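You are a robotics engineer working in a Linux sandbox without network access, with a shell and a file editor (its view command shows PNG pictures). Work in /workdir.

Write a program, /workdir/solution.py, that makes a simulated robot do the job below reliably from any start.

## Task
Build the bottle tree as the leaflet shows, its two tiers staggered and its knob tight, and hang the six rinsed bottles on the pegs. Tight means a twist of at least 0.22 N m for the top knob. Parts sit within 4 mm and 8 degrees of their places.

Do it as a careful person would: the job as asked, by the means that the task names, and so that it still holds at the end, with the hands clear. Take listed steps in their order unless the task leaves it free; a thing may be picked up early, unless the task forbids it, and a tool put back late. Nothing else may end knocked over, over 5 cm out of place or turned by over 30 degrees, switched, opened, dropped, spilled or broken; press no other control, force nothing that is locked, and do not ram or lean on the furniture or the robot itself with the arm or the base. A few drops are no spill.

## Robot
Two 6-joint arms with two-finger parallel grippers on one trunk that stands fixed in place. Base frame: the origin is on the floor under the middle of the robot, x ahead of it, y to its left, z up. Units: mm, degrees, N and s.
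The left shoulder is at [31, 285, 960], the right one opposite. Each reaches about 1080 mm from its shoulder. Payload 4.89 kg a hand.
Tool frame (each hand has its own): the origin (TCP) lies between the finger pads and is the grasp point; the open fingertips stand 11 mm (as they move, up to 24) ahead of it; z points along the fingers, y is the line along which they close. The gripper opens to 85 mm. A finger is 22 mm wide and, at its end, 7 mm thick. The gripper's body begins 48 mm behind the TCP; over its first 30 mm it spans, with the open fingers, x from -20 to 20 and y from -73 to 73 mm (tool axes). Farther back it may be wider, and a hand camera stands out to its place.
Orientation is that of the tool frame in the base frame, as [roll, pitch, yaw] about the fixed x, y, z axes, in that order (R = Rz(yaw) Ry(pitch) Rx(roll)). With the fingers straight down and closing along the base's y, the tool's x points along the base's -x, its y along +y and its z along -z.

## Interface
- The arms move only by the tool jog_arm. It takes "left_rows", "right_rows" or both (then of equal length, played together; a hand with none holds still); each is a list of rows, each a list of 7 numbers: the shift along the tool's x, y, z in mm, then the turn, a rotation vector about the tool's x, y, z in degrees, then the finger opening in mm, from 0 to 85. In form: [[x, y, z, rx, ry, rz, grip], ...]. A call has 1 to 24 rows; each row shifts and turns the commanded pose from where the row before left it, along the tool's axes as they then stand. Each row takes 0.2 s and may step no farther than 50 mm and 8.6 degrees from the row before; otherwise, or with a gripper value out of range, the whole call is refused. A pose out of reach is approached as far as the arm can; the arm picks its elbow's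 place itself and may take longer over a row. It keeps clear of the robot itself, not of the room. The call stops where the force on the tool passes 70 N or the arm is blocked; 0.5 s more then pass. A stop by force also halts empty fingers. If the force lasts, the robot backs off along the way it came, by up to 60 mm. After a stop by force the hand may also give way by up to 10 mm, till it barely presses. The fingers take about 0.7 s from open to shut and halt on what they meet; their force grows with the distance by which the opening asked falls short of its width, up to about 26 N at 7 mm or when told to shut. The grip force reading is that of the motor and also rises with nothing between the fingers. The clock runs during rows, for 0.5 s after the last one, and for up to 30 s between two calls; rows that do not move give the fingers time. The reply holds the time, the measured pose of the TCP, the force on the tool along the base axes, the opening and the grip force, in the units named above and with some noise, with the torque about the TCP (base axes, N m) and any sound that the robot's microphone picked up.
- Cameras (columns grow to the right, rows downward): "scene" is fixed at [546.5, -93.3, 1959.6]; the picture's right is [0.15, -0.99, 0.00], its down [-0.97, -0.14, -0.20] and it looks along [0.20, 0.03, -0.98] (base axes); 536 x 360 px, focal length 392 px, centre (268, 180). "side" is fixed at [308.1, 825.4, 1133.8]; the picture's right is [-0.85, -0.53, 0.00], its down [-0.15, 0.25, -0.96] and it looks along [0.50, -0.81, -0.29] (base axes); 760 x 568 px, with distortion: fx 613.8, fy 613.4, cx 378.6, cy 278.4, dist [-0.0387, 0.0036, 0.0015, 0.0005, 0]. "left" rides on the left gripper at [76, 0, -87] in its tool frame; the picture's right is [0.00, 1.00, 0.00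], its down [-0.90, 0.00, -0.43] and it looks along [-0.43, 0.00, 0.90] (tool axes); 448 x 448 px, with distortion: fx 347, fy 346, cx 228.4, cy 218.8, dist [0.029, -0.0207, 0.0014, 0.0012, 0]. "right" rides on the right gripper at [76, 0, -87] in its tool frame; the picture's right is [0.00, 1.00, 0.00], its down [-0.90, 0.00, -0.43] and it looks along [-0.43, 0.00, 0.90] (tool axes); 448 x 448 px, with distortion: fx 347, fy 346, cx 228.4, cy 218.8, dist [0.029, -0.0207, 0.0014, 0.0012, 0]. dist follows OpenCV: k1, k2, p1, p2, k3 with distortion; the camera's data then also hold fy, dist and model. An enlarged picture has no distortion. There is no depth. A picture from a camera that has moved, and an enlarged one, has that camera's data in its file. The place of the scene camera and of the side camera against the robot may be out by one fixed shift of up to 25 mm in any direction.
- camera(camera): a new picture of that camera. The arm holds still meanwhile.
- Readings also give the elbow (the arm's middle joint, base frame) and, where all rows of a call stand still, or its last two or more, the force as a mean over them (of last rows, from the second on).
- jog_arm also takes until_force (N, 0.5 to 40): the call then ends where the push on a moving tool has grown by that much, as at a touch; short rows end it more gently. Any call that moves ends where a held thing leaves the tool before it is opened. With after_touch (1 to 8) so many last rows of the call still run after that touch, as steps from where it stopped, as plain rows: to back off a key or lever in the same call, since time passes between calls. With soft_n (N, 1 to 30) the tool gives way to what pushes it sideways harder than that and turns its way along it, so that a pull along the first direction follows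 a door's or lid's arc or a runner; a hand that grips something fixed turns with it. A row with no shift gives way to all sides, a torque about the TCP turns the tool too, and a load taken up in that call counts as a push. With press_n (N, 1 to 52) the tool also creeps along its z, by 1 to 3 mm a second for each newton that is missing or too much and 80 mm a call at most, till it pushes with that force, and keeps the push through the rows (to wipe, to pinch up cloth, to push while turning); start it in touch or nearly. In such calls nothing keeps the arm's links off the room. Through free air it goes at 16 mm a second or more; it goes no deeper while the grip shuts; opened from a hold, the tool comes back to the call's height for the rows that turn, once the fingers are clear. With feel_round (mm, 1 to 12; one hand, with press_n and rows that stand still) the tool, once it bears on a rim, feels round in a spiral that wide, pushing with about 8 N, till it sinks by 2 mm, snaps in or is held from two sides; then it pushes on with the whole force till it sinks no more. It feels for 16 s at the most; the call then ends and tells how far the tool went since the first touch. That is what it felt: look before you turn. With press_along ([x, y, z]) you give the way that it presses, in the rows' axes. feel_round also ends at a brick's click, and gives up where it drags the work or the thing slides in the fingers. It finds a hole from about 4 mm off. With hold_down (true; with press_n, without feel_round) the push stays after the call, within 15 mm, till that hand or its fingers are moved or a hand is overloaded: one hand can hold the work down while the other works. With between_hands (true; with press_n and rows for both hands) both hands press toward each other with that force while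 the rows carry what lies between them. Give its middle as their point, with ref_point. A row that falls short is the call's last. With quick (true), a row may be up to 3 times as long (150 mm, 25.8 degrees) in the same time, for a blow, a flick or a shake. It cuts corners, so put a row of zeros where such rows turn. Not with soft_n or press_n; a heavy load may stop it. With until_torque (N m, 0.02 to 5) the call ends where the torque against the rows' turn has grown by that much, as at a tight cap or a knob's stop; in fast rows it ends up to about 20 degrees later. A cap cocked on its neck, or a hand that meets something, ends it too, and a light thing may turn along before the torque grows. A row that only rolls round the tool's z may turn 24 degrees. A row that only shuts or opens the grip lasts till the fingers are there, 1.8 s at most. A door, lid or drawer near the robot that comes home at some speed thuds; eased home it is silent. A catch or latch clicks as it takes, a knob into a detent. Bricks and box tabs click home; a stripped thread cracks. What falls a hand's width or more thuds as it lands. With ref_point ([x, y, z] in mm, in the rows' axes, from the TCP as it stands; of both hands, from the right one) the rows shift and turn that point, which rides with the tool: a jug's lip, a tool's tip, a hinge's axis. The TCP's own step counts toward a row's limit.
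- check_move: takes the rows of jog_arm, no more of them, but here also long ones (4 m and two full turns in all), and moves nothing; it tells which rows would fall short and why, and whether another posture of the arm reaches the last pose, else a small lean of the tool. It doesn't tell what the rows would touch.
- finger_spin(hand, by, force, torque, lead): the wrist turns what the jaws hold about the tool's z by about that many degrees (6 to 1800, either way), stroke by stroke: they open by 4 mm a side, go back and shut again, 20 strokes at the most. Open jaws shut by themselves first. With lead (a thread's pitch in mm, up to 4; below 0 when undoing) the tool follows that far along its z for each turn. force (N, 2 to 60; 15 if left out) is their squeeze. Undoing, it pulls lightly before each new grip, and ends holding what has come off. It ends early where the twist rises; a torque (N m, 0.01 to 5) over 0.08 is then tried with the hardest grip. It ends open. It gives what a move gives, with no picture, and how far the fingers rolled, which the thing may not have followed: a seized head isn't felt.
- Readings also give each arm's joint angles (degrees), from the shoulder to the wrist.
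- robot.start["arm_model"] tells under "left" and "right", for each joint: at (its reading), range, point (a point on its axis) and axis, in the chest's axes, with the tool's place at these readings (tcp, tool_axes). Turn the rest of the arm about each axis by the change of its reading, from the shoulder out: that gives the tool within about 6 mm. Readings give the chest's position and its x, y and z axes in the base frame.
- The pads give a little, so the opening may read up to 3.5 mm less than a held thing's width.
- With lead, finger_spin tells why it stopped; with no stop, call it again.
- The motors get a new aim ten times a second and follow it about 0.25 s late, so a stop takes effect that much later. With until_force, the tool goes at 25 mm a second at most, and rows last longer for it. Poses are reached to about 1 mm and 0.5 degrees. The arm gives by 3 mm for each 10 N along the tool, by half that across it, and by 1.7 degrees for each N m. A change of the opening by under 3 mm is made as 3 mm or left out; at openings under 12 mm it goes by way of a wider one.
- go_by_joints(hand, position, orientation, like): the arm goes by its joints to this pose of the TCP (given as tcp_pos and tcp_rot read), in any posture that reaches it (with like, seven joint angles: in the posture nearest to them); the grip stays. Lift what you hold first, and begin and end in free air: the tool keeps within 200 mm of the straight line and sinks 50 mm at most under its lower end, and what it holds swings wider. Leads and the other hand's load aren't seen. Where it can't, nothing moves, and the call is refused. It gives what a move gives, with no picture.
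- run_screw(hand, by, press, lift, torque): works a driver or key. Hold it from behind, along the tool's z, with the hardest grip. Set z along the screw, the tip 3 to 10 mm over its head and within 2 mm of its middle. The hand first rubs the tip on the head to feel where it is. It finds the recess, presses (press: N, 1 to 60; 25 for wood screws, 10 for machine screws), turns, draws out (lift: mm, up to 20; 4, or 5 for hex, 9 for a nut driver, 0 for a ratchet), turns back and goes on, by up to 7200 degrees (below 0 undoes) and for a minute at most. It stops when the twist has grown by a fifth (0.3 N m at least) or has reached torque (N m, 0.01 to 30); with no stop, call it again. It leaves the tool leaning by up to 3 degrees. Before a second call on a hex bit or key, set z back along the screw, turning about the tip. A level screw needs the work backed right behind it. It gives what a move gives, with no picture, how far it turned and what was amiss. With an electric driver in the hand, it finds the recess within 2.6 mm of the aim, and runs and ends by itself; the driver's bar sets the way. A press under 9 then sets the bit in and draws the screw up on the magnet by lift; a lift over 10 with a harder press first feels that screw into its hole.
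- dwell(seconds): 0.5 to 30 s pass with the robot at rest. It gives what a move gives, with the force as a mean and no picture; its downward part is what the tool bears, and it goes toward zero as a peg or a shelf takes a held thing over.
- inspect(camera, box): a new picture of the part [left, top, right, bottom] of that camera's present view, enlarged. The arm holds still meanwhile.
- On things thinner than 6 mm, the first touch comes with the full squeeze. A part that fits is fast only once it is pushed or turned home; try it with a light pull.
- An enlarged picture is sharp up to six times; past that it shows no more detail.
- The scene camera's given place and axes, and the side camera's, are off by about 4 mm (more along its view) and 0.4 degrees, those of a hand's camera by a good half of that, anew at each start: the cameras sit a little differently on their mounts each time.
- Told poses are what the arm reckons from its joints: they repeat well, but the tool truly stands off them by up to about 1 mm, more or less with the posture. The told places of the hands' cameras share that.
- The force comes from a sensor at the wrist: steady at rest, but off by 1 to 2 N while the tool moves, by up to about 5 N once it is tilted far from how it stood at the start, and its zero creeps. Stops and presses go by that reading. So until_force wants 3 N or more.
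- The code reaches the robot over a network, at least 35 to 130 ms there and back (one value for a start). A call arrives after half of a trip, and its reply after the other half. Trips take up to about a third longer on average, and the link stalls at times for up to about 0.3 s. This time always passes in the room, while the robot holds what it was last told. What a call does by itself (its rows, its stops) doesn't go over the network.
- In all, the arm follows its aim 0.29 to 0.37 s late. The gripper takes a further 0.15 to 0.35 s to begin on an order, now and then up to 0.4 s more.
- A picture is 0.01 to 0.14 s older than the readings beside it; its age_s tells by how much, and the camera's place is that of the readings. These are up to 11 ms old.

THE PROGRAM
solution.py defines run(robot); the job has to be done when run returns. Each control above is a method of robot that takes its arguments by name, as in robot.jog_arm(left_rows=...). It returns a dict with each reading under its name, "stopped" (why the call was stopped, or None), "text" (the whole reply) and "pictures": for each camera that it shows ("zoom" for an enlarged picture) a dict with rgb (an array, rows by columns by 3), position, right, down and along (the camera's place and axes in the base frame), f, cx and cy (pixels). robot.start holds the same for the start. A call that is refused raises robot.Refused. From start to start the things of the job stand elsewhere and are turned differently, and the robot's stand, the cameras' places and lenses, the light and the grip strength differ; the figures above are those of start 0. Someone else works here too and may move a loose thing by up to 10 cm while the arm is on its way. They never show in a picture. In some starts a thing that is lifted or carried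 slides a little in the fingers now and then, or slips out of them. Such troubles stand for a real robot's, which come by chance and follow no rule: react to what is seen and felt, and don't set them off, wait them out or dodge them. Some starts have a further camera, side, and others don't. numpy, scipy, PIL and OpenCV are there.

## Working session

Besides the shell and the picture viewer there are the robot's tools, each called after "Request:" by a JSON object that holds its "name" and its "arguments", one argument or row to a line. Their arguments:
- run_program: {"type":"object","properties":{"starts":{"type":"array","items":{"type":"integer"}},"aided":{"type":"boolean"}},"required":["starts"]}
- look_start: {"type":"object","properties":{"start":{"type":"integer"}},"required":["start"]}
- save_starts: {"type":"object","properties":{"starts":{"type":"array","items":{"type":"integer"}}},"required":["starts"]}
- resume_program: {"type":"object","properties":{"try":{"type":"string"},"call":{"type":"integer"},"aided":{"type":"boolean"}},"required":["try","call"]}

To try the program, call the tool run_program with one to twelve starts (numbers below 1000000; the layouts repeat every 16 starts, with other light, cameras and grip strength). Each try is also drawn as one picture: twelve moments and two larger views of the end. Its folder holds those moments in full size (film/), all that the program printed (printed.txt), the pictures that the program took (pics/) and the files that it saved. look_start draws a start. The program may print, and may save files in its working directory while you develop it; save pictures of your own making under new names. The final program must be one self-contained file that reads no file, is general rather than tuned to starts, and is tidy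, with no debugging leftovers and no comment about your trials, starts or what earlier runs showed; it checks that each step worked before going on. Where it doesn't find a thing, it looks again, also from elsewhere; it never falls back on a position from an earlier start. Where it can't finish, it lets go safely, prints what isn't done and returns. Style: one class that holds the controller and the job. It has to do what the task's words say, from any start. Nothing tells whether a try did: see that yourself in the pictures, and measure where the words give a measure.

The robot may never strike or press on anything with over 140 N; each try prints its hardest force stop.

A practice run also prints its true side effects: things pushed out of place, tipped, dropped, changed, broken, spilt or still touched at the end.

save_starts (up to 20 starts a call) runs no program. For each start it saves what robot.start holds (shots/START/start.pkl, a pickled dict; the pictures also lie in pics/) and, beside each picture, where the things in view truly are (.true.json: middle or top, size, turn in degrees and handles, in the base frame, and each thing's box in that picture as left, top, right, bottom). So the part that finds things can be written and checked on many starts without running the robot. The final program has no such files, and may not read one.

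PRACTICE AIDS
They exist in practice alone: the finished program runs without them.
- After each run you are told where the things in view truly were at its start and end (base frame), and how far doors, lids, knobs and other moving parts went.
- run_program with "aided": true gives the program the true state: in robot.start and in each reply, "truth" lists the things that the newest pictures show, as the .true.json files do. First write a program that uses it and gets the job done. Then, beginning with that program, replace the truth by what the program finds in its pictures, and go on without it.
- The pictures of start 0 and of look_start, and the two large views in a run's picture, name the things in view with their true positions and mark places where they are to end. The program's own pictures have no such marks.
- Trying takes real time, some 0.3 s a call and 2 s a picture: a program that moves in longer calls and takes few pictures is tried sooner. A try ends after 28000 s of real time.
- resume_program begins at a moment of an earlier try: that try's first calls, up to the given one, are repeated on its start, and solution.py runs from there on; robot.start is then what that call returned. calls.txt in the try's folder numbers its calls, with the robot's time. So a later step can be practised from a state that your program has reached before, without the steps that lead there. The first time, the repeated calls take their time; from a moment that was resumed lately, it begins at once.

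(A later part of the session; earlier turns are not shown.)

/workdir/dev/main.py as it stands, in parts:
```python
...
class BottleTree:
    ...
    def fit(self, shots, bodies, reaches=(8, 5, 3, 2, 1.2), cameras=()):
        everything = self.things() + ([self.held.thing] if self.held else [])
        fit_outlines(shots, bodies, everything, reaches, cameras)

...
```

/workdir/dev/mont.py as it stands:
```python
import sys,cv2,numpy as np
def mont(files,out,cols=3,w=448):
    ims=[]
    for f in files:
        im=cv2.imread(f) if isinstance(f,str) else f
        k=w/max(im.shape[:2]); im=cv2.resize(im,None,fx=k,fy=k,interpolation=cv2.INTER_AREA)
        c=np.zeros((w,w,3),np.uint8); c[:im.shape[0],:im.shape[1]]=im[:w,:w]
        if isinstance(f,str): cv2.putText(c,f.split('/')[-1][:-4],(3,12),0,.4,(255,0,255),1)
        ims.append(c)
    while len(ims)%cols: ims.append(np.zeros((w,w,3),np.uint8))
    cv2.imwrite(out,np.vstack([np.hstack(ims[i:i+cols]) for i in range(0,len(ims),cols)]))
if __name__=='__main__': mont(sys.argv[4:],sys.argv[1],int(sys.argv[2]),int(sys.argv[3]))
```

View /workdir/runs/012_start36/film.png

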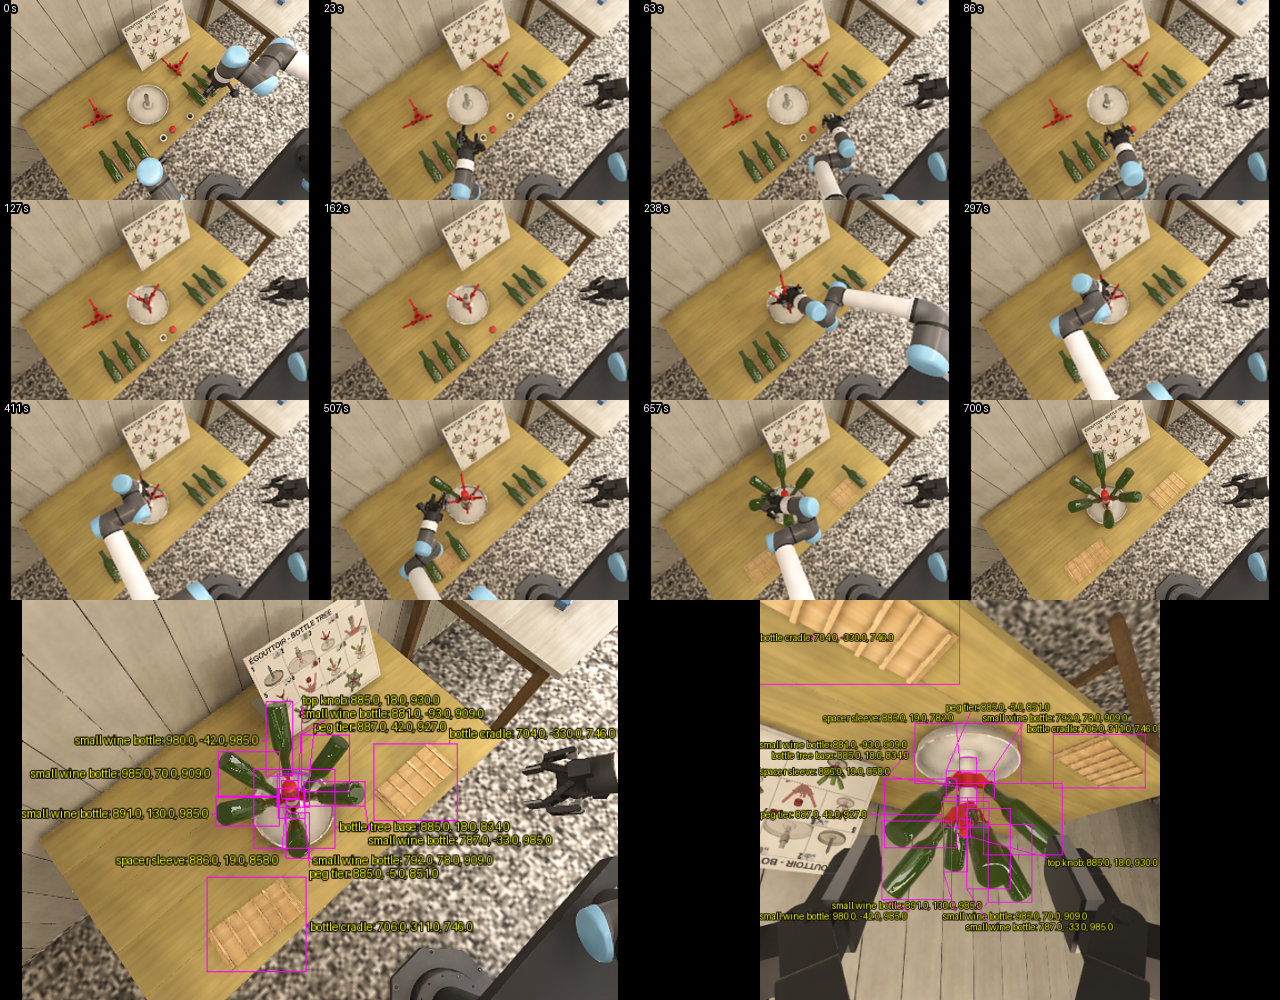

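```bash
cd /workdir
grep -v "confirm\|find_loose" runs/012_start39/moves.txt | sed -n 1,50p | cut -c1-170
```

```text
1 2.5 r travel<park<lookouts 9 (479.3 -326.9 1113.9) F (0.7 -0.2 2.7) M [-0.06, 0.27, 0.0] g 85.3  
2 5.1 l travel<park<lookouts 9 (478.0 328.5 1113.8) F (-0.5 2.5 -1.4) M [-0.33, -0.12, -0.21] g 85.3  
  fit1 find_base base seen 66 sup 0.98 at (860.5 -24.6 739.4) moved (2.0 -1.5 -0.6 -0.0 0.0 0.0) err (-12.5 9.4 -0.6) yaw -25.0
6 9.3 l travel<views_of_base<calibrate 16 (857.2 123.0 931.4) F (-0.2 2.3 -1.4) M [-0.36, 0.09, 0.0] g 85.3  
9 11.3 l travel<views_of_base<calibrate 5 (717.2 175.6 1081.9) F (0.2 1.7 -1.9) M [-0.34, 0.1, -0.04] g 85.3  
10 16.6 l travel<views_of_base<calibrate 23 (731.1 -101.2 932.0) F (-1.6 1.1 1.0) M [-0.14, -0.02, -0.22] g 85.3  
13 20.8 l travel<views_of_base<calibrate 17 (704.2 91.9 1081.6) F (-1.1 3.0 -1.6) M [-0.27, -0.05, -0.2] g 85.3  
14 22.3 l travel<views_of_base<calibrate 4 (704.3 91.5 943.4) F (-1.4 3.7 -1.0) M [-0.23, -0.01, -0.21] g 85.3  
17 26.7 l travel<park<views_of_base 18 (479.2 328.5 1112.3) F (-0.7 2.7 -0.9) M [-0.33, -0.1, -0.22] g 85.3  
19 31.4 r travel<views_of_base<calibrate 15 (850.4 -172.3 932.7) F (-0.2 1.5 2.2) M [-0.27, -0.04, -0.11] g 85.3  
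22 33.7 r travel<views_of_base<calibrate 6 (706.7 -217.2 1082.3) F (0.4 1.3 2.4) M [-0.3, 0.01, 0.0] g 85.3  
23 40.1 r travel<views_of_base<calibrate 24 (737.2 58.4 932.0) F (0.8 -2.4 1.0) M [0.28, 0.17, 0.2] g 85.3  
26 44.5 r travel<views_of_base<calibrate 17 (698.8 -134.1 1082.3) F (0.6 -0.4 4.5) M [-0.35, 0.41, 0.05] g 85.3  
27 46.0 r travel<views_of_base<calibrate 4 (699.2 -133.6 942.8) F (0.6 -0.5 4.5) M [-0.35, 0.39, 0.06] g 85.3  
30 50.4 r travel<park<views_of_base 18 (479.1 -328.8 1112.3) F (0.6 -1.1 2.7) M [0.02, 0.27, 0.1] g 85.3  
  fit2 calibrate base seen 1939 sup 0.79 at (872.6 -34.3 740.7) moved (12.1 -9.8 1.3 -0.0 -0.0 0.0) err (-0.4 -0.3 0.7) yaw -25.0
  fit3 calibrate base seen 1457 sup 0.74 at (872.7 -34.2 740.8) moved (0.1 0.1 0.1 -0.0 0.0 23.4) err (-0.3 -0.2 0.8) yaw -1.6
  fit4 calibrate base seen 1459 sup 0.90 at (872.6 -34.5 740.8) moved (-0.0 -0.2 0.0 0.0 0.0 9.6) err (-0.4 -0.5 0.8) yaw -0.4
  fit5 calibrate base seen 1459 sup 0.90 at (872.6 -34.5 740.8) moved (-0.1 -0.2 0.0 0.0 0.0 -5.3) err (-0.4 -0.5 0.8) yaw -0.3
  fit6 calibrate base seen 1462 sup 0.89 at (872.7 -34.5 740.8) moved (-0.1 -0.2 0.0 0.0 0.0 -20.1) err (-0.3 -0.5 0.8) yaw -0.1
  fit7 calibrate base seen 3403 sup 0.90 at (872.6 -34.4 740.6) moved (-0.0 0.1 -0.2 -0.0 0.0 -0.1) err (-0.4 -0.4 0.6) yaw -0.5
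43 55.5 r travel<pick<mount 9 (514.2 -78.5 954.4) F (0.3 -2.0 2.9) M [0.08, 0.29, 0.15] g 64.5  
44 57.4 r travel<pick<mount 6 (634.4 12.2 803.9) F (0.2 -1.8 2.7) M [0.09, 0.29, 0.14] g 64.5  
  fit19 pick sleeve seen 127 sup 0.99 at (675.2 36.9 740.4) moved (1.8 2.1 -0.2 -0.1 0.2 0.9) err (1.2 0.9 0.4)
46 58.3 r line<settle<pick 1 (636.0 13.0 804.8) F (-0.3 -0.5 2.4) M [0.0, 0.18, 0.01] g 64.5  
47 59.1 r line<settle<pick 1 (636.3 13.1 803.8) F (0.0 -0.9 2.7) M [-0.01, 0.26, 0.04] g 64.5  
48 62.2 r line<pick<mount 6 (674.9 36.8 764.9) F (0.4 -1.3 3.3) M [-0.01, 0.35, 0.09] g 64.5  
49 63.6 r grip<pick<mount 1 (674.9 36.7 765.0) F (0.1 -2.0 3.2) M [0.05, 0.3, 0.14] g 38.3  
50 65.2 r line<pick<mount 4 (674.6 36.2 835.7) F (-0.3 -0.9 1.8) M [0.04, 0.15, 0.04] g 38.3  
51 68.0 r travel<put<mount 6 (808.9 -63.9 1024.9) F (0.2 -2.0 2.1) M [0.12, 0.27, 0.16] g 38.3  
52 70.2 r travel<put<mount 3 (871.6 -34.6 965.5) F (-0.1 -1.5 2.4) M [0.07, 0.27, 0.13] g 38.3  
53 71.1 r line<settle<put 1 (872.9 -34.2 964.6) F (0.3 -1.1 1.9) M [0.06, 0.28, 0.1] g 38.3  
54 71.9 r line<settle<put 1 (871.3 -34.3 965.5) F (0.4 -1.2 2.8) M [0.02, 0.35, 0.11] g 38.3  
  fit20 measure_hold sleeve seen 138 sup 0.84 at (870.6 -34.6 940.7) moved (-1.2 -0.1 -0.3 0.1 -0.1 0.8) err (-0.4 0.4 -0.3)
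  fit20 measure_hold base seen 400 sup 0.94 at (872.7 -34.1 740.3) moved (0.3 0.2 -0.3 -0.0 0.0 0.0) err (-0.3 -0.1 0.3) yaw -0.5
58 73.0 r line<settle<put 1 (873.8 -33.6 964.9) F (0.3 -1.9 2.8) M [0.1, 0.35, 0.17] g 38.3  
59 76.7 r line<slide<put 15 (874.1 -33.6 921.5) F (0.5 -1.2 2.5) M [0.07, 0.35, 0.14] g 38.3  
60 82.7 r line<slide<put 14 (873.5 -33.1 789.6) F (3.7 -1.0 2.3) M [0.06, 0.36, 0.15] g 38.3  
61 83.9 r line<slide<put 3 (873.1 -33.5 787.0) F (2.6 0.5 6.1) M [0.17, 0.28, 0.12] g 38.3  
62 85.6 r grip<put<mount 1 (873.1 -33.5 787.0) F (0.1 -1.3 2.8) M [0.04, 0.3, 0.1] g 54.3  
63 86.9 r line<put<mount 3 (830.8 -51.7 824.4) F (0.4 -1.5 2.8) M [0.06, 0.35, 0.13] g 54.3  
64 89.5 r travel<park<mount 5 (696.0 -115.8 974.3) F (0.0 -1.3 3.0) M [0.05, 0.31, 0.08] g 54.3  
65 92.3 r travel<park<mount 10 (478.0 -326.9 1113.1) F (-0.1 -0.8 2.1) M [0.04, 0.15, 0.02] g 54.3  
  fit21 seen_on sleeve seen 94 sup 0.50 at (871.9 -35.1 761.4) moved (-1.1 0.8 -0.9 -0.7 0.6 -0.1) err (-0.1 -1.1 -0.6)
81 96.8 l travel<pick<mount 13 (509.8 -52.0 953.2) F (-1.3 3.2 0.1) M [-0.28, -0.04, -0.3] g 64.5  
82 98.4 l travel<pick<mount 5 (614.0 -160.4 804.6) F (-1.9 3.0 0.2) M [-0.27, -0.1, -0.25] g 64.5  
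  fit43 pick sleeve seen 129 sup 0.98 at (654.6 -183.6 740.3) moved (1.0 -0.5 -0.2 0.1 0.2 0.7) err (0.6 -1.6 0.3)
84 99.3 l line<settle<pick 1 (615.1 -160.9 804.6) F (-0.9 3.5 -0.4) M [-0.34, -0.07, -0.36] g 64.5  
85 100.2 l line<settle<pick 1 (614.6 -161.9 803.7) F (-0.7 3.4 -0.3) M [-0.33, -0.05, -0.35] g 64.5  
86 103.3 l line<pick<mount 6 (653.9 -183.1 764.7) F (-1.3 2.9 -0.2) M [-0.29, -0.07, -0.27] g 64.5  
```

```bash
cd /workdir/dev; cat > st.py <<'E'
"st.py glob : stats of logged fits"
import sys,glob,re,numpy as np,collections
D=collections.defaultdict(list)
for f in sorted(sum([glob.glob(f'/workdir/runs/{g}/moves.txt') for g in sys.argv[1].split(',')],[])):
    for l in open(f):
        m=re.match(r' +fit(\d+) (\w+) (\w+) seen (\d+) sup ([\d.]+) at \((.*?)\) moved \((.*?)\) err ?(?:\((.*?)\))?',l)
        if m: D[m[2],m[3]].append((float(m[5]),int(m[4]),f.split('/')[-2][4:].replace('start','')+':'+m[1],np.array(m[7].split(),float),np.array((m[8] or '0 0 0').split(),float)))
for k,v in sorted(D.items()):
    if len(sys.argv)>2 and k[0] not in sys.argv[2].split(','): continue
    v.sort(key=lambda x:x[0]); mv=np.abs([x[3] for x in v]); e=np.abs([x[4] for x in v])
    print(k,len(v),'sup med %.2f'%v[len(v)//2][0],'low',[(x[0],x[2]) for x in v[:4]],'minseen',min(x[1] for x in v),'\n     moved90',np.percentile(mv,90,axis=0).round(1),'max',mv.max(0),'err90',np.percentile(e,90,axis=0).round(1))
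E
python3 st.py '012*' pick,measure_hold,seen_on; python3 replay.py 012_start39 21
```

```text
('measure_hold', 'base') 58 sup med 0.92 low [(0.88, '33:33'), (0.88, '35:60'), (0.89, '33:20'), (0.89, '33:66')] minseen 383 
     moved90 [0.8 0.8 0.4 0.1 0.1 0.2] max [1.6 1.2 1.4 0.1 0.2 0.7] err90 [1.4 1.3 1.5]
('measure_hold', 'bottle') 52 sup med 0.82 low [(0.73, '33:94'), (0.73, '34:76'), (0.73, '35:91'), (0.73, '35:125')] minseen 244 
     moved90 [1.8 1.  2.1 0.7 0.9 1.3] max [2.5 1.6 3.  1.1 2.4 2.1] err90 [1.8 1.5 2.2]
('measure_hold', 'knob') 7 sup med 0.86 low [(0.81, '37:78'), (0.85, '34:66'), (0.85, '35:81'), (0.86, '33:76')] minseen 99 
     moved90 [0.5 0.6 0.4 0.3 1.7 0.5] max [0.7 0.7 0.5 0.4 1.8 0.7] err90 [1.2 1.1 1.8]
('measure_hold', 'sleeve') 36 sup med 0.85 low [(0.79, '32:48'), (0.8, '38:20'), (0.8, '39:127'), (0.81, '37:32')] minseen 122 
     moved90 [1.2 0.6 0.6 0.4 1.2 0.8] max [1.7 0.8 1.3 0.5 3.3 1. ] err90 [1.6 1.  1.4]
('measure_hold', 'tier') 67 sup med 0.95 low [(0.76, '35:125'), (0.87, '38:103'), (0.88, '37:105'), (0.89, '36:108')] minseen 87 
     moved90 [2.3 1.6 0.8 0.2 0.2 1. ] max [4.  4.8 1.9 1.  5.  7. ] err90 [2.2 1.9 2. ]
('pick', 'bottle') 45 sup med 0.87 low [(0.65, '33:117'), (0.65, '36:91'), (0.68, '36:107'), (0.7, '37:110')] minseen 123 
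     moved90 [3.2 1.6 0.2 0.  0.2 0.8] max [5.4 2.1 0.3 0.  0.2 1.4] err90 [1.7 1.3 0.9]
('pick', 'knob') 7 sup med 0.98 low [(0.86, '38:76'), (0.95, '33:75'), (0.98, '34:65'), (0.98, '36:65')] minseen 107 
     moved90 [0.6 1.7 0.3 0.  0.1 1.2] max [0.8 1.8 0.4 0.1 0.1 1.4] err90 [1.1 1.1 2.2]
('pick', 'sleeve') 21 sup med 0.98 low [(0.07, '33:44'), (0.32, '37:19'), (0.75, '39:70'), (0.82, '33:19')] minseen 127 
     moved90 [2.4 1.9 0.3 0.1 0.2 0.9] max [7.5 3.3 0.4 0.1 0.2 0.9] err90 [2.7 2.2 1.6]
('pick', 'tier') 16 sup med 0.93 low [(0.02, '35:33'), (0.12, '38:32'), (0.86, '34:32'), (0.87, '33:32')] minseen 98 
     moved90 [2.  1.8 0.3 0.1 0.1 0.4] max [6.  6.2 0.3 0.1 0.1 5.9] err90 [15.5 19.   1.2]
('seen_on', 'bottle') 42 sup med 0.86 low [(0.72, '32:95'), (0.72, '37:106'), (0.73, '34:107'), (0.73, '36:109')] minseen 191 
     moved90 [2.4 1.3 1.4 0.7 3.3 1.3] max [2.9 2.2 2.2 1.1 3.4 3.3] err90 [1.4 1.2 2.3]
('seen_on', 'knob') 14 sup med 0.95 low [(0.75, '36:68'), (0.89, '37:80'), (0.93, '33:77'), (0.93, '34:68')] minseen 105 
     moved90 [1.4 1.2 1.5 0.6 0.6 0.4] max [3.2 1.6 1.7 1.  1.5 0.6] err90 [1.  0.9 2.3]
('seen_on', 'sleeve') 15 sup med 0.79 low [(0.5, '39:21'), (0.59, '37:33'), (0.69, '32:22'), (0.7, '33:21')] minseen 93 
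     moved90 [1.1 1.2 1.3 0.7 0.5 1.1] max [1.5 1.7 1.9 1.1 0.7 1.8] err90 [0.9 1.2 1.9]
('seen_on', 'tier') 14 sup med 0.98 low [(0.97, '33:67'), (0.97, '36:34'), (0.97, '36:57'), (0.98, '32:60')] minseen 368 
     moved90 [0.8 0.8 1.  0.1 0.1 0.4] max [1.1 1.  1.3 0.1 0.2 0.9] err90 [1.  1.1 1.2]
21 seen_on [('sleeve', 94, np.float64(0.5))]
```

View /tmp/a.png

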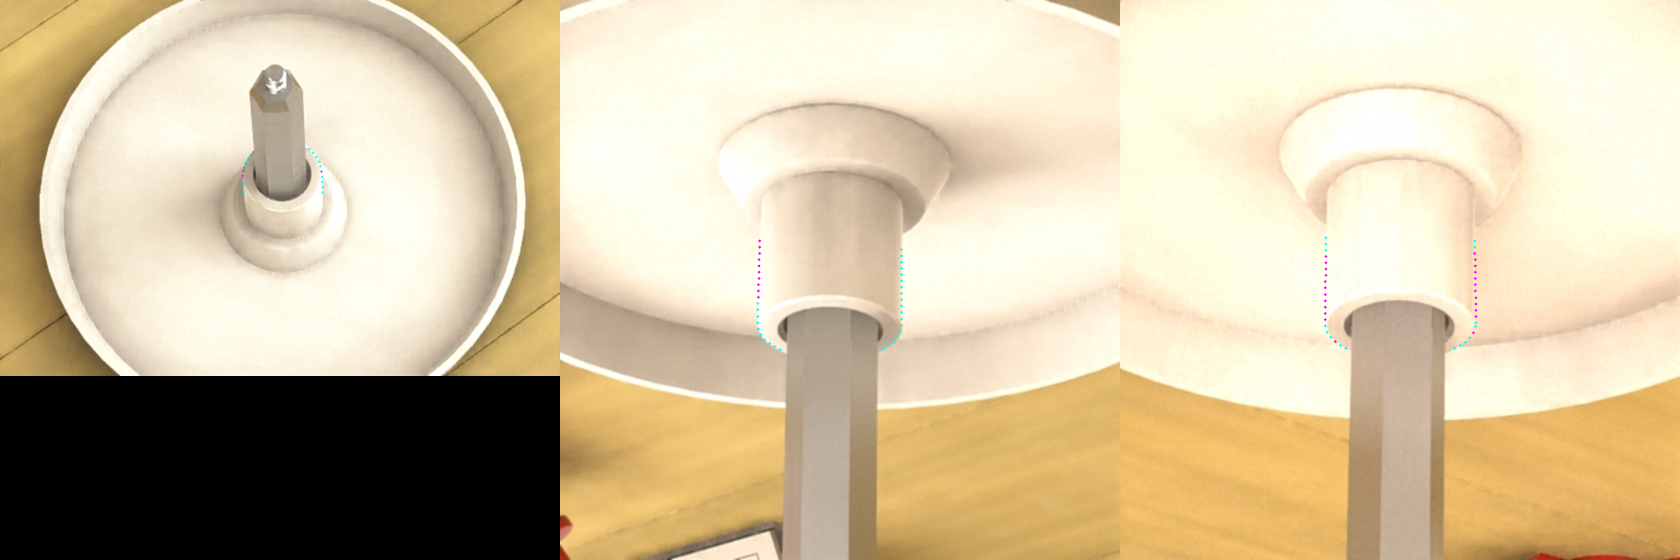

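```bash
cd /workdir/runs; for s in 34 35 37; do echo == $s; grep -B4 -A3 "left the tool" 012_start$s/moves.txt | cut -c1-260; done; for s in 32 33 34 35 36 37 38; do echo == $s; grep "feel_in" 012_start$s/moves.txt | cut -c1-330; grep -c "grip<tighten" 012_start$s/moves.txt;  grep "tighten" 012_start$s/moves.txt | tail -12 | grep twist | sed 's/.*M //' | tr '\n' ' '; echo; done
```

```text
== 34
341 533.7 l line<settle<pick 1 (703.7 194.9 837.9) F (0.8 -0.2 -0.9) M [0.04, 0.13, 0.02] g 70.8  
342 536.9 l line<pick<mount 7 (703.6 194.8 777.7) F (0.0 0.0 0.0) M [0.0, -0.02, 0.02] g 70.8  
343 538.4 l grip<pick<mount 1 (703.6 194.7 777.7) F (0.0 -0.7 0.2) M [0.09, -0.01, 0.03] g 53.7  
344 540.1 l line<pick<mount 4 (704.0 194.8 847.9) F (1.0 0.2 -3.7) M [-0.03, 0.13, 0.0] g 53.7  
345 541.5 l travel<put<mount 6 (717.3 192.8 986.5) F (1.2 0.8 -0.2) M [-0.11, 0.17, 0.01] g 42.0  stopped in row 4 (left hand): the held thing left the tool; the commanded pose is now the measured one
346 543.1 l grip<let_go<mount 1 (717.3 192.7 986.7) F (1.1 0.6 -0.5) M [-0.08, 0.15, 0.01] g 69.9  
347 544.6 l line<let_go<mount 4 (717.0 192.6 1046.9) F (0.7 -0.4 -1.1) M [0.06, 0.09, 0.02] g 69.9  
348 547.5 l travel<park<let_go 10 (478.8 327.2 1114.1) F (-3.4 0.8 -2.3) M [-0.25, -0.56, 0.15] g 69.6  
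== 35
377 592.5 r line<pick<mount 6 (716.0 -205.6 777.8) F (-0.3 -0.4 0.0) M [0.04, -0.05, 0.03] g 71.6  
378 593.5 r line<settle<pick 1 (716.8 -206.5 776.9) F (-0.3 0.1 0.3) M [-0.02, -0.05, 0.01] g 71.6  
379 594.5 r line<settle<pick 1 (716.7 -205.0 776.7) F (-0.4 -0.5 0.2) M [0.08, -0.06, 0.04] g 71.6  
380 596.1 r grip<pick<mount 1 (716.5 -205.2 777.7) F (-0.4 -1.3 1.1) M [0.01, -0.07, 0.0] g 53.6  
381 597.7 r line<pick<mount 4 (716.0 -205.4 847.0) F (-0.8 0.3 -0.1) M [-0.04, -0.11, -0.01] g 42.5  stopped in row 4 (right hand): the held thing left the tool; the commanded pose is now the measured one
382 599.2 r grip<let_go<mount 1 (716.1 -205.4 846.9) F (-0.8 -0.3 -0.7) M [0.05, -0.12, 0.0] g 70.4  
383 600.9 r line<let_go<mount 4 (715.6 -205.9 906.7) F (-0.5 -0.4 -1.2) M [0.05, -0.06, 0.0] g 70.4  
384 604.1 r travel<park<let_go 12 (479.0 -327.0 1113.9) F (1.1 -0.1 -1.0) M [0.06, 0.04, 0.08] g 70.4  
== 37
430 628.7 r line<settle<pick 1 (701.0 -413.2 836.0) F (-0.4 0.1 0.8) M [-0.04, -0.04, 0.04] g 71.2  
431 631.8 r line<pick<mount 6 (717.2 -415.1 779.0) F (-0.6 0.1 1.2) M [-0.01, -0.05, 0.01] g 71.2  
432 632.7 r line<settle<pick 1 (717.0 -414.3 778.9) F (-0.1 -0.2 0.8) M [0.0, 0.01, 0.02] g 71.2  
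433 634.2 r grip<pick<mount 1 (716.9 -414.3 778.3) F (-0.2 -0.2 1.5) M [-0.06, -0.08, 0.03] g 53.6  
434 635.7 r line<pick<mount 4 (716.7 -414.1 848.9) F (-0.3 0.0 0.4) M [-0.03, -0.05, 0.03] g 42.0  stopped in row 4 (right hand): the held thing left the tool; the commanded pose is now the measured one
435 637.0 r grip<let_go<mount 1 (716.6 -414.0 849.2) F (-0.5 0.4 0.4) M [-0.08, -0.06, 0.01] g 70.0  
436 638.5 r line<let_go<mount 4 (701.7 -413.7 906.1) F (-0.1 0.0 0.5) M [-0.02, 0.0, 0.03] g 70.0  
437 641.1 r travel<park<let_go 9 (480.1 -327.5 1115.6) F (-0.2 0.6 0.4) M [-0.1, -0.03, -0.01] g 70.0  
== 32
35
[0.0, -0.09, -0.27] g 39.1   [-0.07, 0.23, 0.33] g 39.1   [-0.1, -0.02, 0.5] g 39.1   [0.0, 0.0, -0.01] g 54.3   
== 33
49
[-0.11, 0.13, 0.18] g 39.7   [0.01, -0.17, 0.1] g 39.7   [-0.05, -0.31, 0.28] g 39.7   [-0.04, -0.1, 0.52] g 39.2   [0.01, 0.03, -0.01] g 54.4   
== 34
25
[-0.09, 0.01, 0.35] g 39.3   [-0.31, 0.0, 0.25] g 39.3   [0.41, 0.06, 0.36] g 39.3   [-0.21, 0.06, 0.54] g 39.6   [0.05, 0.05, -0.01] g 54.3   
== 35
179 248.1 r feel_in<put<mount 2 (874.4 -6.2 949.1) F (2.6 0.2 1.0) M [0.01, 0.02, 0.05] g 39.6  stopped in row 2 (right hand): it sank and bears again, or is held from two sides; the commanded pose is now the measured one
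35
[0.11, 0.01, 0.23] g 39.6   [0.19, -0.1, 0.14] g 39.2   [0.23, 0.03, 0.41] g 39.2   [0.08, 0.09, 0.83] g 39.2   [0.09, 0.03, 0.03] g 54.0   
== 36
164 238.3 r feel_in<put<mount 2 (881.5 13.9 951.0) F (11.9 6.0 7.2) M [0.16, 0.09, 0.15] g 38.7  
37
[0.17, -0.01, -0.02] g 54.1   [0.16, 0.1, -0.22] g 39.3   [0.13, -0.14, 0.68] g 39.5   [0.07, 0.05, 0.06] g 54.1   
== 37
35
[0.08, 0.15, 0.17] g 39.2   [0.16, 0.04, 0.02] g 39.6   [-0.12, -0.03, 0.36] g 39.6   [0.18, 0.16, 0.55] g 39.6   [-0.02, 0.03, -0.02] g 54.4   
== 38
35
[0.45, -0.03, 0.21] g 39.6   [-0.17, -0.01, 0.09] g 39.6   [0.44, -0.02, 0.26] g 39.6   [0.02, 0.14, 0.63] g 39.6   [0.01, -0.03, -0.01] g 54.1   
```

```bash
cd /workdir/runs; for s in 36 37; do echo == $s; grep "measure_hold tier\|measure_hold base\|seen_on knob" 012_start$s/moves.txt | tail -14 | cut -c1-150; done;  grep -B3 -A8 feel_in 012_start36/moves.txt | cut -c1-200; grep tighten 012_start36/moves.txt | tail -14 | cut -c1-200;  grep tighten 012_start37/moves.txt | tail -16 | cut -c1-200
```

```text
== 36
  fit45 measure_hold base seen 646 sup 0.95 at (881.6 13.5 740.8) moved (-0.1 -0.1 0.2 0.0 0.1 -0.2) err (0.6 -1.5 0.8) yaw -0.8
  fit56 measure_hold tier seen 292 sup 0.99 at (882.3 13.3 939.3) moved (-0.3 0.1 -1.4 -0.1 -0.2 0.2) err (0.7 -0.7 0.3) yaw 0.2
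  fit56 measure_hold base seen 789 sup 0.90 at (881.8 13.9 740.1) moved (0.4 0.2 -0.8 0.0 0.1 -0.0) err (0.8 -1.1 0.1) yaw -0.8
  fit66 measure_hold base seen 857 sup 0.92 at (881.8 14.0 740.6) moved (0.1 0.1 0.5 -0.0 0.0 -0.2) err (0.8 -1.0 0.6) yaw -1.0
  fit67 seen_on knob seen 144 sup 0.97 at (881.4 13.5 923.9) moved (0.7 1.0 0.3 -0.1 0.5 -0.1) err (0.4 -0.5 1.4)
  fit68 seen_on knob seen 124 sup 0.75 at (884.4 17.0 915.1) moved (3.2 1.3 0.5 -0.5 1.5 0.1) err (-0.6 -1.0 1.6)
  fit76 measure_hold tier seen 274 sup 0.95 at (884.5 17.4 802.8) moved (4.0 1.2 0.3 -0.1 0.0 -6.4) err (-0.7 -0.5 0.8) yaw 0.7
  fit77 measure_hold tier seen 274 sup 0.96 at (885.6 17.6 803.0) moved (1.1 -0.4 0.1 -0.0 -0.0 -0.1) err (0.4 -0.4 1.0) yaw 0.6
  fit85 measure_hold tier seen 178 sup 0.93 at (885.2 16.5 803.7) moved (-0.9 -0.8 0.8 0.0 0.1 -0.2) err (0.0 -1.4 1.7) yaw 0.4
  fit92 measure_hold tier seen 126 sup 0.92 at (885.9 17.6 803.7) moved (1.1 0.7 -0.0 -0.1 -0.1 0.3) err (0.7 -0.3 1.7) yaw 0.6
  fit98 measure_hold tier seen 220 sup 0.95 at (886.3 16.6 879.6) moved (2.3 -4.8 0.6 0.1 0.1 -6.8) err (0.5 -2.5 1.6) yaw 0.4
  fit99 measure_hold tier seen 218 sup 0.95 at (886.7 17.1 879.7) moved (0.5 -0.3 0.1 -0.0 -0.1 -0.0) err (0.9 -2.0 1.7) yaw 0.4
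  fit104 measure_hold tier seen 138 sup 0.99 at (885.5 16.4 879.8) moved (-0.7 1.2 0.1 -0.2 0.1 -0.1) err (-0.3 -2.6 1.8) yaw 0.3
  fit108 measure_hold tier seen 101 sup 0.89 at (883.9 17.6 879.5) moved (1.1 1.6 -0.2 -0.0 0.0 0.3) err (-1.9 -1.5 1.5) yaw 0.6
== 37
  fit68 measure_hold tier seen 354 sup 0.96 at (865.2 2.2 942.0) moved (0.2 -0.6 0.3 0.4 0.1 -0.9) err (1.0 1.2 2.0) yaw -0.1
  fit68 measure_hold base seen 809 sup 0.92 at (866.3 1.9 741.8) moved (-0.5 -0.7 0.2 -0.1 0.1 -0.6) err (1.3 0.9 1.8) yaw 0.4
  fit78 measure_hold base seen 862 sup 0.92 at (866.5 1.7 742.2) moved (0.1 -0.3 0.4 0.1 0.1 0.1) err (1.5 0.7 2.2) yaw 0.5
  fit79 seen_on knob seen 136 sup 0.98 at (865.5 1.3 925.0) moved (1.5 -0.2 -0.2 -0.2 0.5 0.2) err (0.5 0.3 2.5)
  fit80 seen_on knob seen 105 sup 0.89 at (867.4 2.6 916.2) moved (0.8 0.5 -0.0 0.6 0.2 -0.2) err (0.4 0.6 2.7)
  fit88 measure_hold tier seen 267 sup 0.97 at (868.4 1.1 803.9) moved (0.4 -1.4 0.2 -0.2 -0.2 -7.0) err (-0.0 -1.6 1.9) yaw 0.1
  fit89 measure_hold tier seen 257 sup 0.96 at (868.8 1.5 804.0) moved (0.4 -0.4 0.1 -0.1 0.0 -0.1) err (0.4 -1.3 2.0) yaw 0.1
  fit97 measure_hold tier seen 168 sup 0.92 at (868.0 4.5 803.9) moved (2.8 1.3 -0.1 0.1 0.1 0.1) err (-0.3 1.7 1.9) yaw 0.2
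  fit98 measure_hold tier seen 162 sup 0.92 at (868.0 4.5 803.8) moved (-0.0 0.0 -0.1 0.1 0.0 0.0) err (-0.4 1.7 1.8) yaw 0.2
  fit105 measure_hold tier seen 120 sup 0.88 at (867.4 2.4 804.4) moved (-2.2 0.2 0.6 -0.2 -0.1 -0.2) err (-1.0 -0.4 2.4) yaw 0.0
  fit111 measure_hold tier seen 220 sup 0.94 at (868.8 4.3 880.2) moved (-0.4 -3.6 0.7 -0.0 0.0 -7.0) err (1.8 1.7 2.2) yaw -0.3
  fit112 measure_hold tier seen 211 sup 0.94 at (868.7 4.7 880.4) moved (0.3 -0.2 0.2 -0.0 -0.0 -0.0) err (1.7 2.1 2.4) yaw -0.4
  fit120 measure_hold tier seen 166 sup 0.95 at (866.8 5.1 880.9) moved (1.7 0.9 0.5 -0.1 -0.2 0.0) err (-0.2 2.5 2.9) yaw -0.4
  fit124 measure_hold tier seen 123 sup 0.90 at (867.3 3.9 880.7) moved (-1.2 0.6 -0.1 0.0 0.1 0.2) err (0.3 1.2 2.7) yaw -0.1
161 219.0 r line<slide<put 1 (881.6 14.5 950.8) F (-3.4 -2.1 1.0) M [0.12, 0.15, 0.18] g 39.3  stopped in row 1 (right hand): the force on the tool changed by as much as was asked; the commanded pose 
162 219.9 r line<slide<put 1 (881.9 14.5 950.9) F (-6.9 -2.8 -1.4) M [0.16, 0.17, 0.18] g 39.3  
163 221.0 r line<slide<put 2 (882.0 14.8 950.9) F (-8.8 -1.3 0.9) M [0.15, 0.16, 0.14] g 39.3  
164 238.3 r feel_in<put<mount 2 (881.5 13.9 951.0) F (11.9 6.0 7.2) M [0.16, 0.09, 0.15] g 38.7  
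165 240.7 r grip<put<mount 1 (881.9 14.2 950.7) F (0.3 -2.1 0.3) M [0.22, 0.07, 0.28] g 54.9  
166 242.2 r line<put<mount 4 (834.3 11.3 986.8) F (1.7 -0.9 0.3) M [0.13, 0.21, 0.12] g 54.9  
167 246.4 r travel<park<mount 17 (478.8 -326.3 1115.3) F (0.3 -2.0 -0.2) M [0.21, 0.03, 0.15] g 54.9  
  fit67 seen_on knob seen 144 sup 0.97 at (881.4 13.5 923.9) moved (0.7 1.0 0.3 -0.1 0.5 -0.1) err (0.4 -0.5 1.4)
171 250.4 l travel<tighten<fasten 14 (740.4 75.3 1131.0) F (0.0 -0.5 0.1) M [0.02, 0.0, 0.05] g 54.1  
172 252.2 l travel<tighten<fasten 5 (873.7 7.3 981.9) F (0.5 -1.2 0.1) M [0.13, 0.05, 0.08] g 54.1  
173 253.1 l line<settle<tighten 1 (874.2 8.2 980.4) F (0.2 -1.6 0.4) M [0.16, 0.04, 0.09] g 54.1  
174 254.0 l line<settle<tighten 1 (873.7 7.8 981.5) F (0.3 -1.1 -0.1) M [0.15, 0.03, 0.08] g 54.1  
283 450.0 l twist<tighten<fasten<run 0 (881.3 14.1 944.5) F (-3.4 -2.1 -4.4) M [0.05, 0.0, 0.28] g 39.5  
284 453.0 l grip<tighten<fasten 1 (881.2 14.1 943.5) F (0.2 -1.2 0.1) M [0.16, 0.01, -0.03] g 54.1  
285 454.1 l twist<tighten<fasten<run 0 (881.2 14.1 943.5) F (0.0 -1.4 -0.1) M [0.17, -0.01, -0.02] g 54.1  
286 456.0 l swing<tighten<fasten 6 (882.4 15.0 945.7) F (0.1 -1.7 0.4) M [0.18, 0.04, 0.1] g 54.1  
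287 456.9 l line<settle<tighten 1 (882.4 13.5 944.0) F (-0.2 -1.5 0.3) M [0.15, 0.0, 0.07] g 54.1  
288 458.2 l grip<tighten<fasten 1 (881.5 15.4 945.7) F (-5.5 4.8 4.6) M [0.27, 0.29, 0.21] g 39.3  
289 459.1 l swing<tighten<fasten 17 (881.9 14.8 945.7) F (2.1 -2.3 -0.5) M [0.07, 0.06, -0.21] g 39.3  stopped in row 2 (left hand): the torque grew by the amount asked; the commanded pose is now the 
290 460.2 l twist<tighten<fasten<run 0 (881.8 14.7 945.7) F (4.3 -3.8 -0.3) M [0.16, 0.1, -0.22] g 39.3  
291 461.1 l swing<tighten<fasten 1 (882.3 15.3 945.6) F (2.8 -2.6 1.8) M [0.12, -0.01, 0.79] g 39.5  
292 462.1 l twist<tighten<fasten<run 0 (882.3 15.3 945.6) F (4.4 -2.1 1.1) M [0.13, -0.14, 0.68] g 39.5  
293 463.7 l grip<tighten<fasten 1 (881.3 14.6 944.3) F (-0.1 -1.1 0.0) M [0.1, -0.03, 0.05] g 54.1  
294 464.7 l twist<tighten<fasten<run 0 (881.3 14.6 944.3) F (0.4 -0.8 0.1) M [0.07, 0.05, 0.06] g 54.1  
295 465.6 l grip<tighten<fasten 1 (881.3 14.6 944.3) F (0.5 -1.2 0.2) M [0.12, 0.07, 0.07] g 54.1  
296 466.9 l line<tighten<fasten 3 (865.2 2.4 1000.5) F (0.3 -2.0 0.0) M [0.23, 0.05, 0.12] g 54.1  
291 446.4 l swing<tighten<fasten 19 (866.6 2.8 944.6) F (5.5 1.3 -0.2) M [-0.1, 0.03, -0.41] g 39.6  stopped in row 2 (left hand): the torque grew by the amount asked; the commanded pose is now the me
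292 447.6 l twist<tighten<fasten<run 0 (866.5 2.8 944.6) F (0.1 3.7 0.8) M [-0.08, 0.14, -0.3] g 39.6  
293 448.5 l swing<tighten<fasten 1 (866.0 2.0 944.8) F (1.5 3.2 -0.9) M [0.04, -0.04, 0.28] g 39.6  
294 449.6 l twist<tighten<fasten<run 0 (865.9 1.9 944.8) F (0.6 3.9 -0.9) M [-0.13, -0.23, 0.15] g 39.6  
295 450.5 l swing<tighten<fasten 1 (864.7 1.6 944.7) F (-2.3 2.1 -0.2) M [0.01, 0.07, 0.29] g 39.2  
296 451.6 l twist<tighten<fasten<run 0 (864.7 1.6 944.7) F (-2.3 2.2 -0.3) M [0.08, 0.15, 0.17] g 39.2  
297 452.5 l swing<tighten<fasten 1 (866.2 2.3 944.7) F (-5.5 2.9 0.1) M [-0.24, -0.07, -0.16] g 39.6  
298 453.6 l twist<tighten<fasten<run 0 (866.2 2.2 944.7) F (-7.1 4.7 0.0) M [0.16, 0.04, 0.02] g 39.6  
299 454.5 l swing<tighten<fasten 1 (866.4 2.2 944.7) F (-6.2 4.6 0.9) M [-0.1, 0.08, 0.59] g 39.6  
300 455.6 l twist<tighten<fasten<run 0 (866.7 2.3 944.7) F (-5.2 4.7 0.6) M [-0.12, -0.03, 0.36] g 39.6  
301 456.5 l swing<tighten<fasten 1 (866.8 2.1 944.7) F (-3.6 5.3 -0.4) M [0.14, 0.1, 0.58] g 39.6  
302 457.6 l twist<tighten<fasten<run 0 (866.9 2.1 944.7) F (-4.5 5.6 0.4) M [0.18, 0.16, 0.55] g 39.6  
303 460.2 l grip<tighten<fasten 1 (866.9 2.2 944.7) F (0.3 0.0 -0.4) M [0.01, 0.0, -0.01] g 54.4  
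304 461.3 l twist<tighten<fasten<run 0 (866.9 2.1 944.7) F (0.4 0.3 -0.4) M [-0.02, 0.03, -0.02] g 54.4  
305 462.2 l grip<tighten<fasten 1 (866.9 2.1 944.7) F (0.4 0.1 -0.5) M [0.02, 0.02, -0.01] g 54.4  
306 463.7 l line<tighten<fasten 4 (848.5 -8.2 1000.6) F (0.7 0.6 -0.2) M [-0.05, 0.09, -0.02] g 54.4  
```

```bash
cd /workdir/runs; for s in 32 33 34 35 36 37 38; do echo "== $s: $(grep 'twist<tighten' 012_start$s/moves.txt | grep 'g 3' | sed 's/.*, \(.*\)\].*/\1/' | tr '\n' ' ')"; grep -c "torque grew" 012_start$s/moves.txt; grep "swing<tighten" 012_start$s/moves.txt | head -1 | cut -c1-60; done; grep -h "twist<" 012_start34/moves.txt | head -3; cat 012_start34/calls.txt | sed -n 200,204p | cut -c1-300; ls 012_start34
```

```text
== 32: 0.02 0.02 -0.01 0.02 0.02 0.0 0.05 -0.01 0.0 0.02 0.0 0.02 0.01 0.02 0.02 0.21 -0.27 0.33 0.5 
1
181 239.2 r swing<tighten<fasten 17 (888.5 -59.8 952.5) F (-
== 33: 0.02 -0.02 0.02 0.02 -0.04 0.02 0.01 0.04 -0.04 -0.02 0.02 -0.15 0.33 0.29 -0.3 0.12 0.15 0.31 0.33 0.42 0.43 0.08 0.04 0.18 0.07 0.17 0.41 0.43 0.01 0.13 0.18 0.14 0.11 0.15 0.2 0.16 0.03 0.3 0.33 0.32 0.12 -0.05 0.18 0.1 0.28 0.52 
10
183 251.1 r swing<tighten<fasten 19 (878.8 -63.1 952.4) F (3
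== 34: 0.04 0.02 0.0 0.04 0.03 0.0 0.04 0.03 0.02 0.03 0.01 -0.1 0.05 0.26 0.35 0.25 0.36 0.54 
1
180 258.7 r swing<tighten<fasten 24 (865.9 -70.8 951.3) F (1
== 35: 0.0 0.02 0.08 0.02 0.01 0.06 0.03 0.23 -0.18 0.44 0.28 0.23 0.14 0.41 0.83 
1
191 271.4 r swing<tighten<fasten 17 (874.6 -6.3 951.2) F (-4
== 36: -0.05 0.01 -0.02 -0.03 -0.03 -0.01 -0.04 -0.03 -0.04 -0.02 -0.05 -0.12 0.31 0.51 0.44 0.21 0.38 0.28 -0.22 0.68 
2
177 261.7 l swing<tighten<fasten 17 (881.2 12.7 952.9) F (-0
== 37: -0.01 -0.02 0.02 -0.02 0.04 -0.03 0.0 0.02 -0.02 0.05 0.02 -0.17 0.26 0.4 0.45 0.41 0.5 0.5 -0.3 0.15 0.17 0.02 0.36 0.55 
3
184 251.5 l swing<tighten<fasten 19 (867.2 2.4 952.2) F (0.2
== 38: 0.05 0.05 0.05 0.06 0.04 0.06 0.02 0.02 0.07 0.02 0.07 0.02 0.01 0.09 0.05 0.02 -0.06 0.22 0.34 0.16 0.21 0.09 0.26 0.63 
1
179 252.1 r swing<tighten<fasten 17 (885.7 -42.9 952.4) F (-
181 259.8 r twist<tighten<fasten<run 0 (865.9 -70.8 951.3) F (0.8 -3.2 0.1) M [-0.01, -0.01, 0.04] g 39.9  
186 271.7 r twist<tighten<fasten<run 0 (865.9 -71.1 951.1) F (3.2 -2.6 0.2) M [0.08, 0.25, 0.02] g 39.3  
191 284.0 r twist<tighten<fasten<run 0 (866.0 -70.8 950.6) F (0.5 0.5 -0.3) M [-0.12, 0.09, 0.0] g 39.9  
200 303.2 s jog_arm
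201 308.8 s jog_arm
202 309.9 s dwell
203 311.2 s jog_arm
204 313.8 s jog_arm
calls.txt
film
film.png
fits.pkl
moves.txt
pics
printed.txt
solution.py
```

```bash
cd /workdir/runs; for s in 32 33 34 35 36 37 38; do echo "== $s"; awk '/measure_hold knob/{f=1} /seen_on knob/{print; exit} f' 012_start$s/moves.txt | grep -v "travel\|settle\|measure_hold base\|line<put" | cut -c1-125; done; grep -l -i "crack\|thud\|click" 012*/moves.txt; grep -ih "crack\|thud\|click" 012*/moves.txt | cut -c1-250 | head
```

```text
== 32
  fit69 measure_hold knob seen 107 sup 0.87 at (889.3 -58.5 942.1) moved (-0.0 0.6 0.4 -0.3 -1.1 0.3) err (1.3 -0.5 1.6)
167 216.4 r line<slide<put 5 (889.7 -59.9 953.7) F (0.9 0.7 1.1) M [-0.03, 0.23, -0.07] g 39.5  
168 217.3 r line<slide<put 1 (889.1 -60.3 953.4) F (1.0 0.5 0.7) M [0.0, 0.22, -0.05] g 39.5  
169 218.6 r line<slide<put 3 (889.6 -59.9 950.2) F (1.0 0.9 2.4) M [-0.1, 0.19, -0.03] g 39.5  
170 219.9 r grip<put<mount 1 (889.4 -59.8 949.1) F (0.8 0.6 1.0) M [-0.02, 0.18, -0.06] g 54.0  
  fit70 seen_on knob seen 136 sup 0.96 at (889.1 -59.0 923.5) moved (-0.1 -0.6 -1.6 0.2 0.2 -0.2) err (1.1 -0.0 1.0)
== 33
  fit76 measure_hold knob seen 116 sup 0.86 at (878.4 -64.3 941.0) moved (-0.0 -0.7 0.3 0.1 -0.7 0.3) err (-0.6 -0.3 1.5)
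169 226.2 l line<slide<put 5 (880.2 -64.1 952.1) F (-0.3 3.0 -0.8) M [-0.36, -0.04, -0.15] g 39.7  
170 227.1 l line<slide<put 1 (880.3 -64.4 952.6) F (0.7 4.6 -1.1) M [-0.24, -0.03, -0.14] g 39.7  
171 228.6 l line<slide<put 3 (880.2 -63.7 950.1) F (1.3 5.3 -1.5) M [-0.35, -0.07, -0.13] g 39.7  stopped in row 3 (left hand
172 229.8 l line<slide<put 2 (880.1 -63.7 950.1) F (2.6 7.4 0.5) M [-0.36, 0.12, -0.21] g 39.7  
173 231.8 l grip<put<mount 1 (880.2 -63.6 950.2) F (-0.3 2.8 -0.4) M [-0.34, -0.05, -0.15] g 54.1  
  fit77 seen_on knob seen 135 sup 0.93 at (878.8 -63.3 923.5) moved (-0.8 -1.6 -0.9 -0.1 -0.1 -0.3) err (-1.2 0.7 1.0)
== 34
  fit66 measure_hold knob seen 102 sup 0.85 at (867.0 -70.0 940.1) moved (0.3 0.5 0.1 0.3 -1.4 0.7) err (-0.0 -0.0 0.6)
166 232.4 l line<slide<put 5 (865.9 -70.4 952.4) F (-4.0 0.9 -3.0) M [-0.11, -0.71, -0.02] g 39.3  
167 233.4 l line<slide<put 1 (866.0 -70.4 952.4) F (-3.7 0.8 -3.0) M [-0.11, -0.66, -0.03] g 39.3  
168 234.8 l line<slide<put 4 (865.7 -70.8 948.8) F (-6.4 1.1 -2.9) M [-0.12, -0.66, -0.06] g 39.3  stopped in row 4 (left han
169 235.9 l line<slide<put 2 (865.7 -70.8 948.8) F (-6.9 0.8 -2.0) M [-0.3, -0.75, -0.04] g 39.3  
170 237.3 l grip<put<mount 1 (866.5 -70.2 947.7) F (-3.3 1.3 -3.4) M [-0.13, -0.71, -0.11] g 54.0  
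  fit67 seen_on knob seen 129 sup 0.95 at (865.6 -70.7 923.3) moved (1.0 -0.0 -0.2 0.1 0.2 0.2) err (-0.4 0.3 0.8)
== 35
  fit81 measure_hold knob seen 101 sup 0.85 at (876.0 -5.4 939.9) moved (-0.1 0.5 -0.1 -0.3 -1.7 0.1) err (1.0 -1.4 0.4)
173 236.0 r line<slide<put 5 (875.5 -5.8 952.6) F (0.5 -0.1 -1.1) M [0.0, 0.11, 0.02] g 39.6  stopped in row 5 (right hand): 
174 237.0 r line<slide<put 1 (875.6 -5.9 952.7) F (0.9 -0.2 0.9) M [-0.03, 0.1, 0.01] g 39.6  
175 237.9 r line<slide<put 1 (875.2 -6.1 951.5) F (0.9 -0.1 -1.4) M [0.03, 0.02, 0.03] g 39.6  
176 239.1 r line<slide<put 3 (875.5 -5.9 950.5) F (1.0 -0.9 -0.3) M [0.03, 0.02, 0.03] g 39.6  stopped in row 3 (right hand):
177 240.8 r line<slide<put 3 (875.5 -5.9 950.5) F (1.5 -0.3 -0.1) M [0.01, -0.06, -0.01] g 39.6  stopped in row 3 (right hand
178 242.2 r line<slide<put 3 (875.4 -5.9 950.5) F (-1.1 -2.5 4.7) M [0.01, -0.01, 0.0] g 39.6  
179 248.1 r feel_in<put<mount 2 (874.4 -6.2 949.1) F (2.6 0.2 1.0) M [0.01, 0.02, 0.05] g 39.6  stopped in row 2 (right hand)
180 249.5 r grip<put<mount 1 (874.4 -6.2 949.0) F (1.1 0.2 -0.5) M [0.0, 0.03, 0.02] g 54.0  
  fit82 seen_on knob seen 127 sup 0.98 at (874.3 -5.7 922.7) moved (1.2 0.5 0.2 0.0 0.0 0.3) err (0.3 -0.7 0.2)
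== 36
  fit66 measure_hold knob seen 99 sup 0.91 at (882.5 13.1 940.3) moved (-0.2 -0.5 0.0 -0.3 -1.5 -0.2) err (0.5 -0.9 1.8)
160 217.8 r line<slide<put 6 (882.6 14.4 954.5) F (-0.9 -0.7 3.7) M [0.12, 0.19, 0.14] g 39.3  
161 219.0 r line<slide<put 1 (881.6 14.5 950.8) F (-3.4 -2.1 1.0) M [0.12, 0.15, 0.18] g 39.3  stopped in row 1 (right hand):
162 219.9 r line<slide<put 1 (881.9 14.5 950.9) F (-6.9 -2.8 -1.4) M [0.16, 0.17, 0.18] g 39.3  
163 221.0 r line<slide<put 2 (882.0 14.8 950.9) F (-8.8 -1.3 0.9) M [0.15, 0.16, 0.14] g 39.3  
164 238.3 r feel_in<put<mount 2 (881.5 13.9 951.0) F (11.9 6.0 7.2) M [0.16, 0.09, 0.15] g 38.7  
165 240.7 r grip<put<mount 1 (881.9 14.2 950.7) F (0.3 -2.1 0.3) M [0.22, 0.07, 0.28] g 54.9  
  fit67 seen_on knob seen 144 sup 0.97 at (881.4 13.5 923.9) moved (0.7 1.0 0.3 -0.1 0.5 -0.1) err (0.4 -0.5 1.4)
== 37
  fit78 measure_hold knob seen 99 sup 0.81 at (867.2 3.1 941.4) moved (-0.2 0.1 0.5 0.4 -1.8 -0.1) err (1.2 0.1 1.9)
170 227.5 l line<slide<put 5 (867.2 1.9 955.1) F (0.6 -0.7 2.4) M [-0.01, 0.19, -0.05] g 39.2  
171 228.4 l line<slide<put 1 (867.5 2.0 953.5) F (1.1 0.8 0.2) M [-0.04, 0.16, -0.13] g 39.2  
172 229.7 l line<slide<put 3 (866.9 1.1 951.4) F (1.3 -0.4 0.6) M [0.06, 0.14, -0.08] g 38.8  stopped in row 3 (left hand): t
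173 230.8 l line<slide<put 2 (866.9 1.1 951.3) F (0.2 -2.8 2.1) M [-0.01, 0.2, -0.09] g 38.8  
174 232.1 l grip<put<mount 1 (867.6 2.8 949.8) F (1.2 0.6 0.6) M [-0.01, 0.16, -0.11] g 53.6  
  fit79 seen_on knob seen 136 sup 0.98 at (865.5 1.3 925.0) moved (1.5 -0.2 -0.2 -0.2 0.5 0.2) err (0.5 0.3 2.5)
== 38
  fit77 measure_hold knob seen 103 sup 0.95 at (886.5 -43.8 940.8) moved (-0.7 -0.3 0.0 -0.1 -1.4 0.0) err (0.5 -0.8 1.3)
165 227.3 l line<slide<put 5 (887.9 -44.0 953.2) F (-1.0 -1.6 -0.8) M [0.14, -0.14, 0.2] g 39.6  
166 228.2 l line<slide<put 1 (887.0 -44.5 951.7) F (-0.5 -1.4 -0.5) M [0.13, -0.09, 0.16] g 39.6  
167 229.6 l line<slide<put 3 (887.2 -44.2 949.9) F (-0.9 -2.4 -0.9) M [0.03, -0.21, 0.17] g 39.6  stopped in row 3 (left hand
168 230.7 l line<slide<put 2 (887.2 -44.1 949.9) F (-2.8 -4.7 2.3) M [0.12, -0.14, 0.25] g 39.6  
169 232.5 l grip<put<mount 1 (887.2 -44.2 949.9) F (-1.0 -1.9 -0.7) M [0.14, -0.19, 0.2] g 54.1  
  fit78 seen_on knob seen 125 sup 0.94 at (886.3 -43.7 924.2) moved (0.8 -0.4 0.0 -0.1 -0.0 -0.1) err (0.3 0.3 1.7)
```

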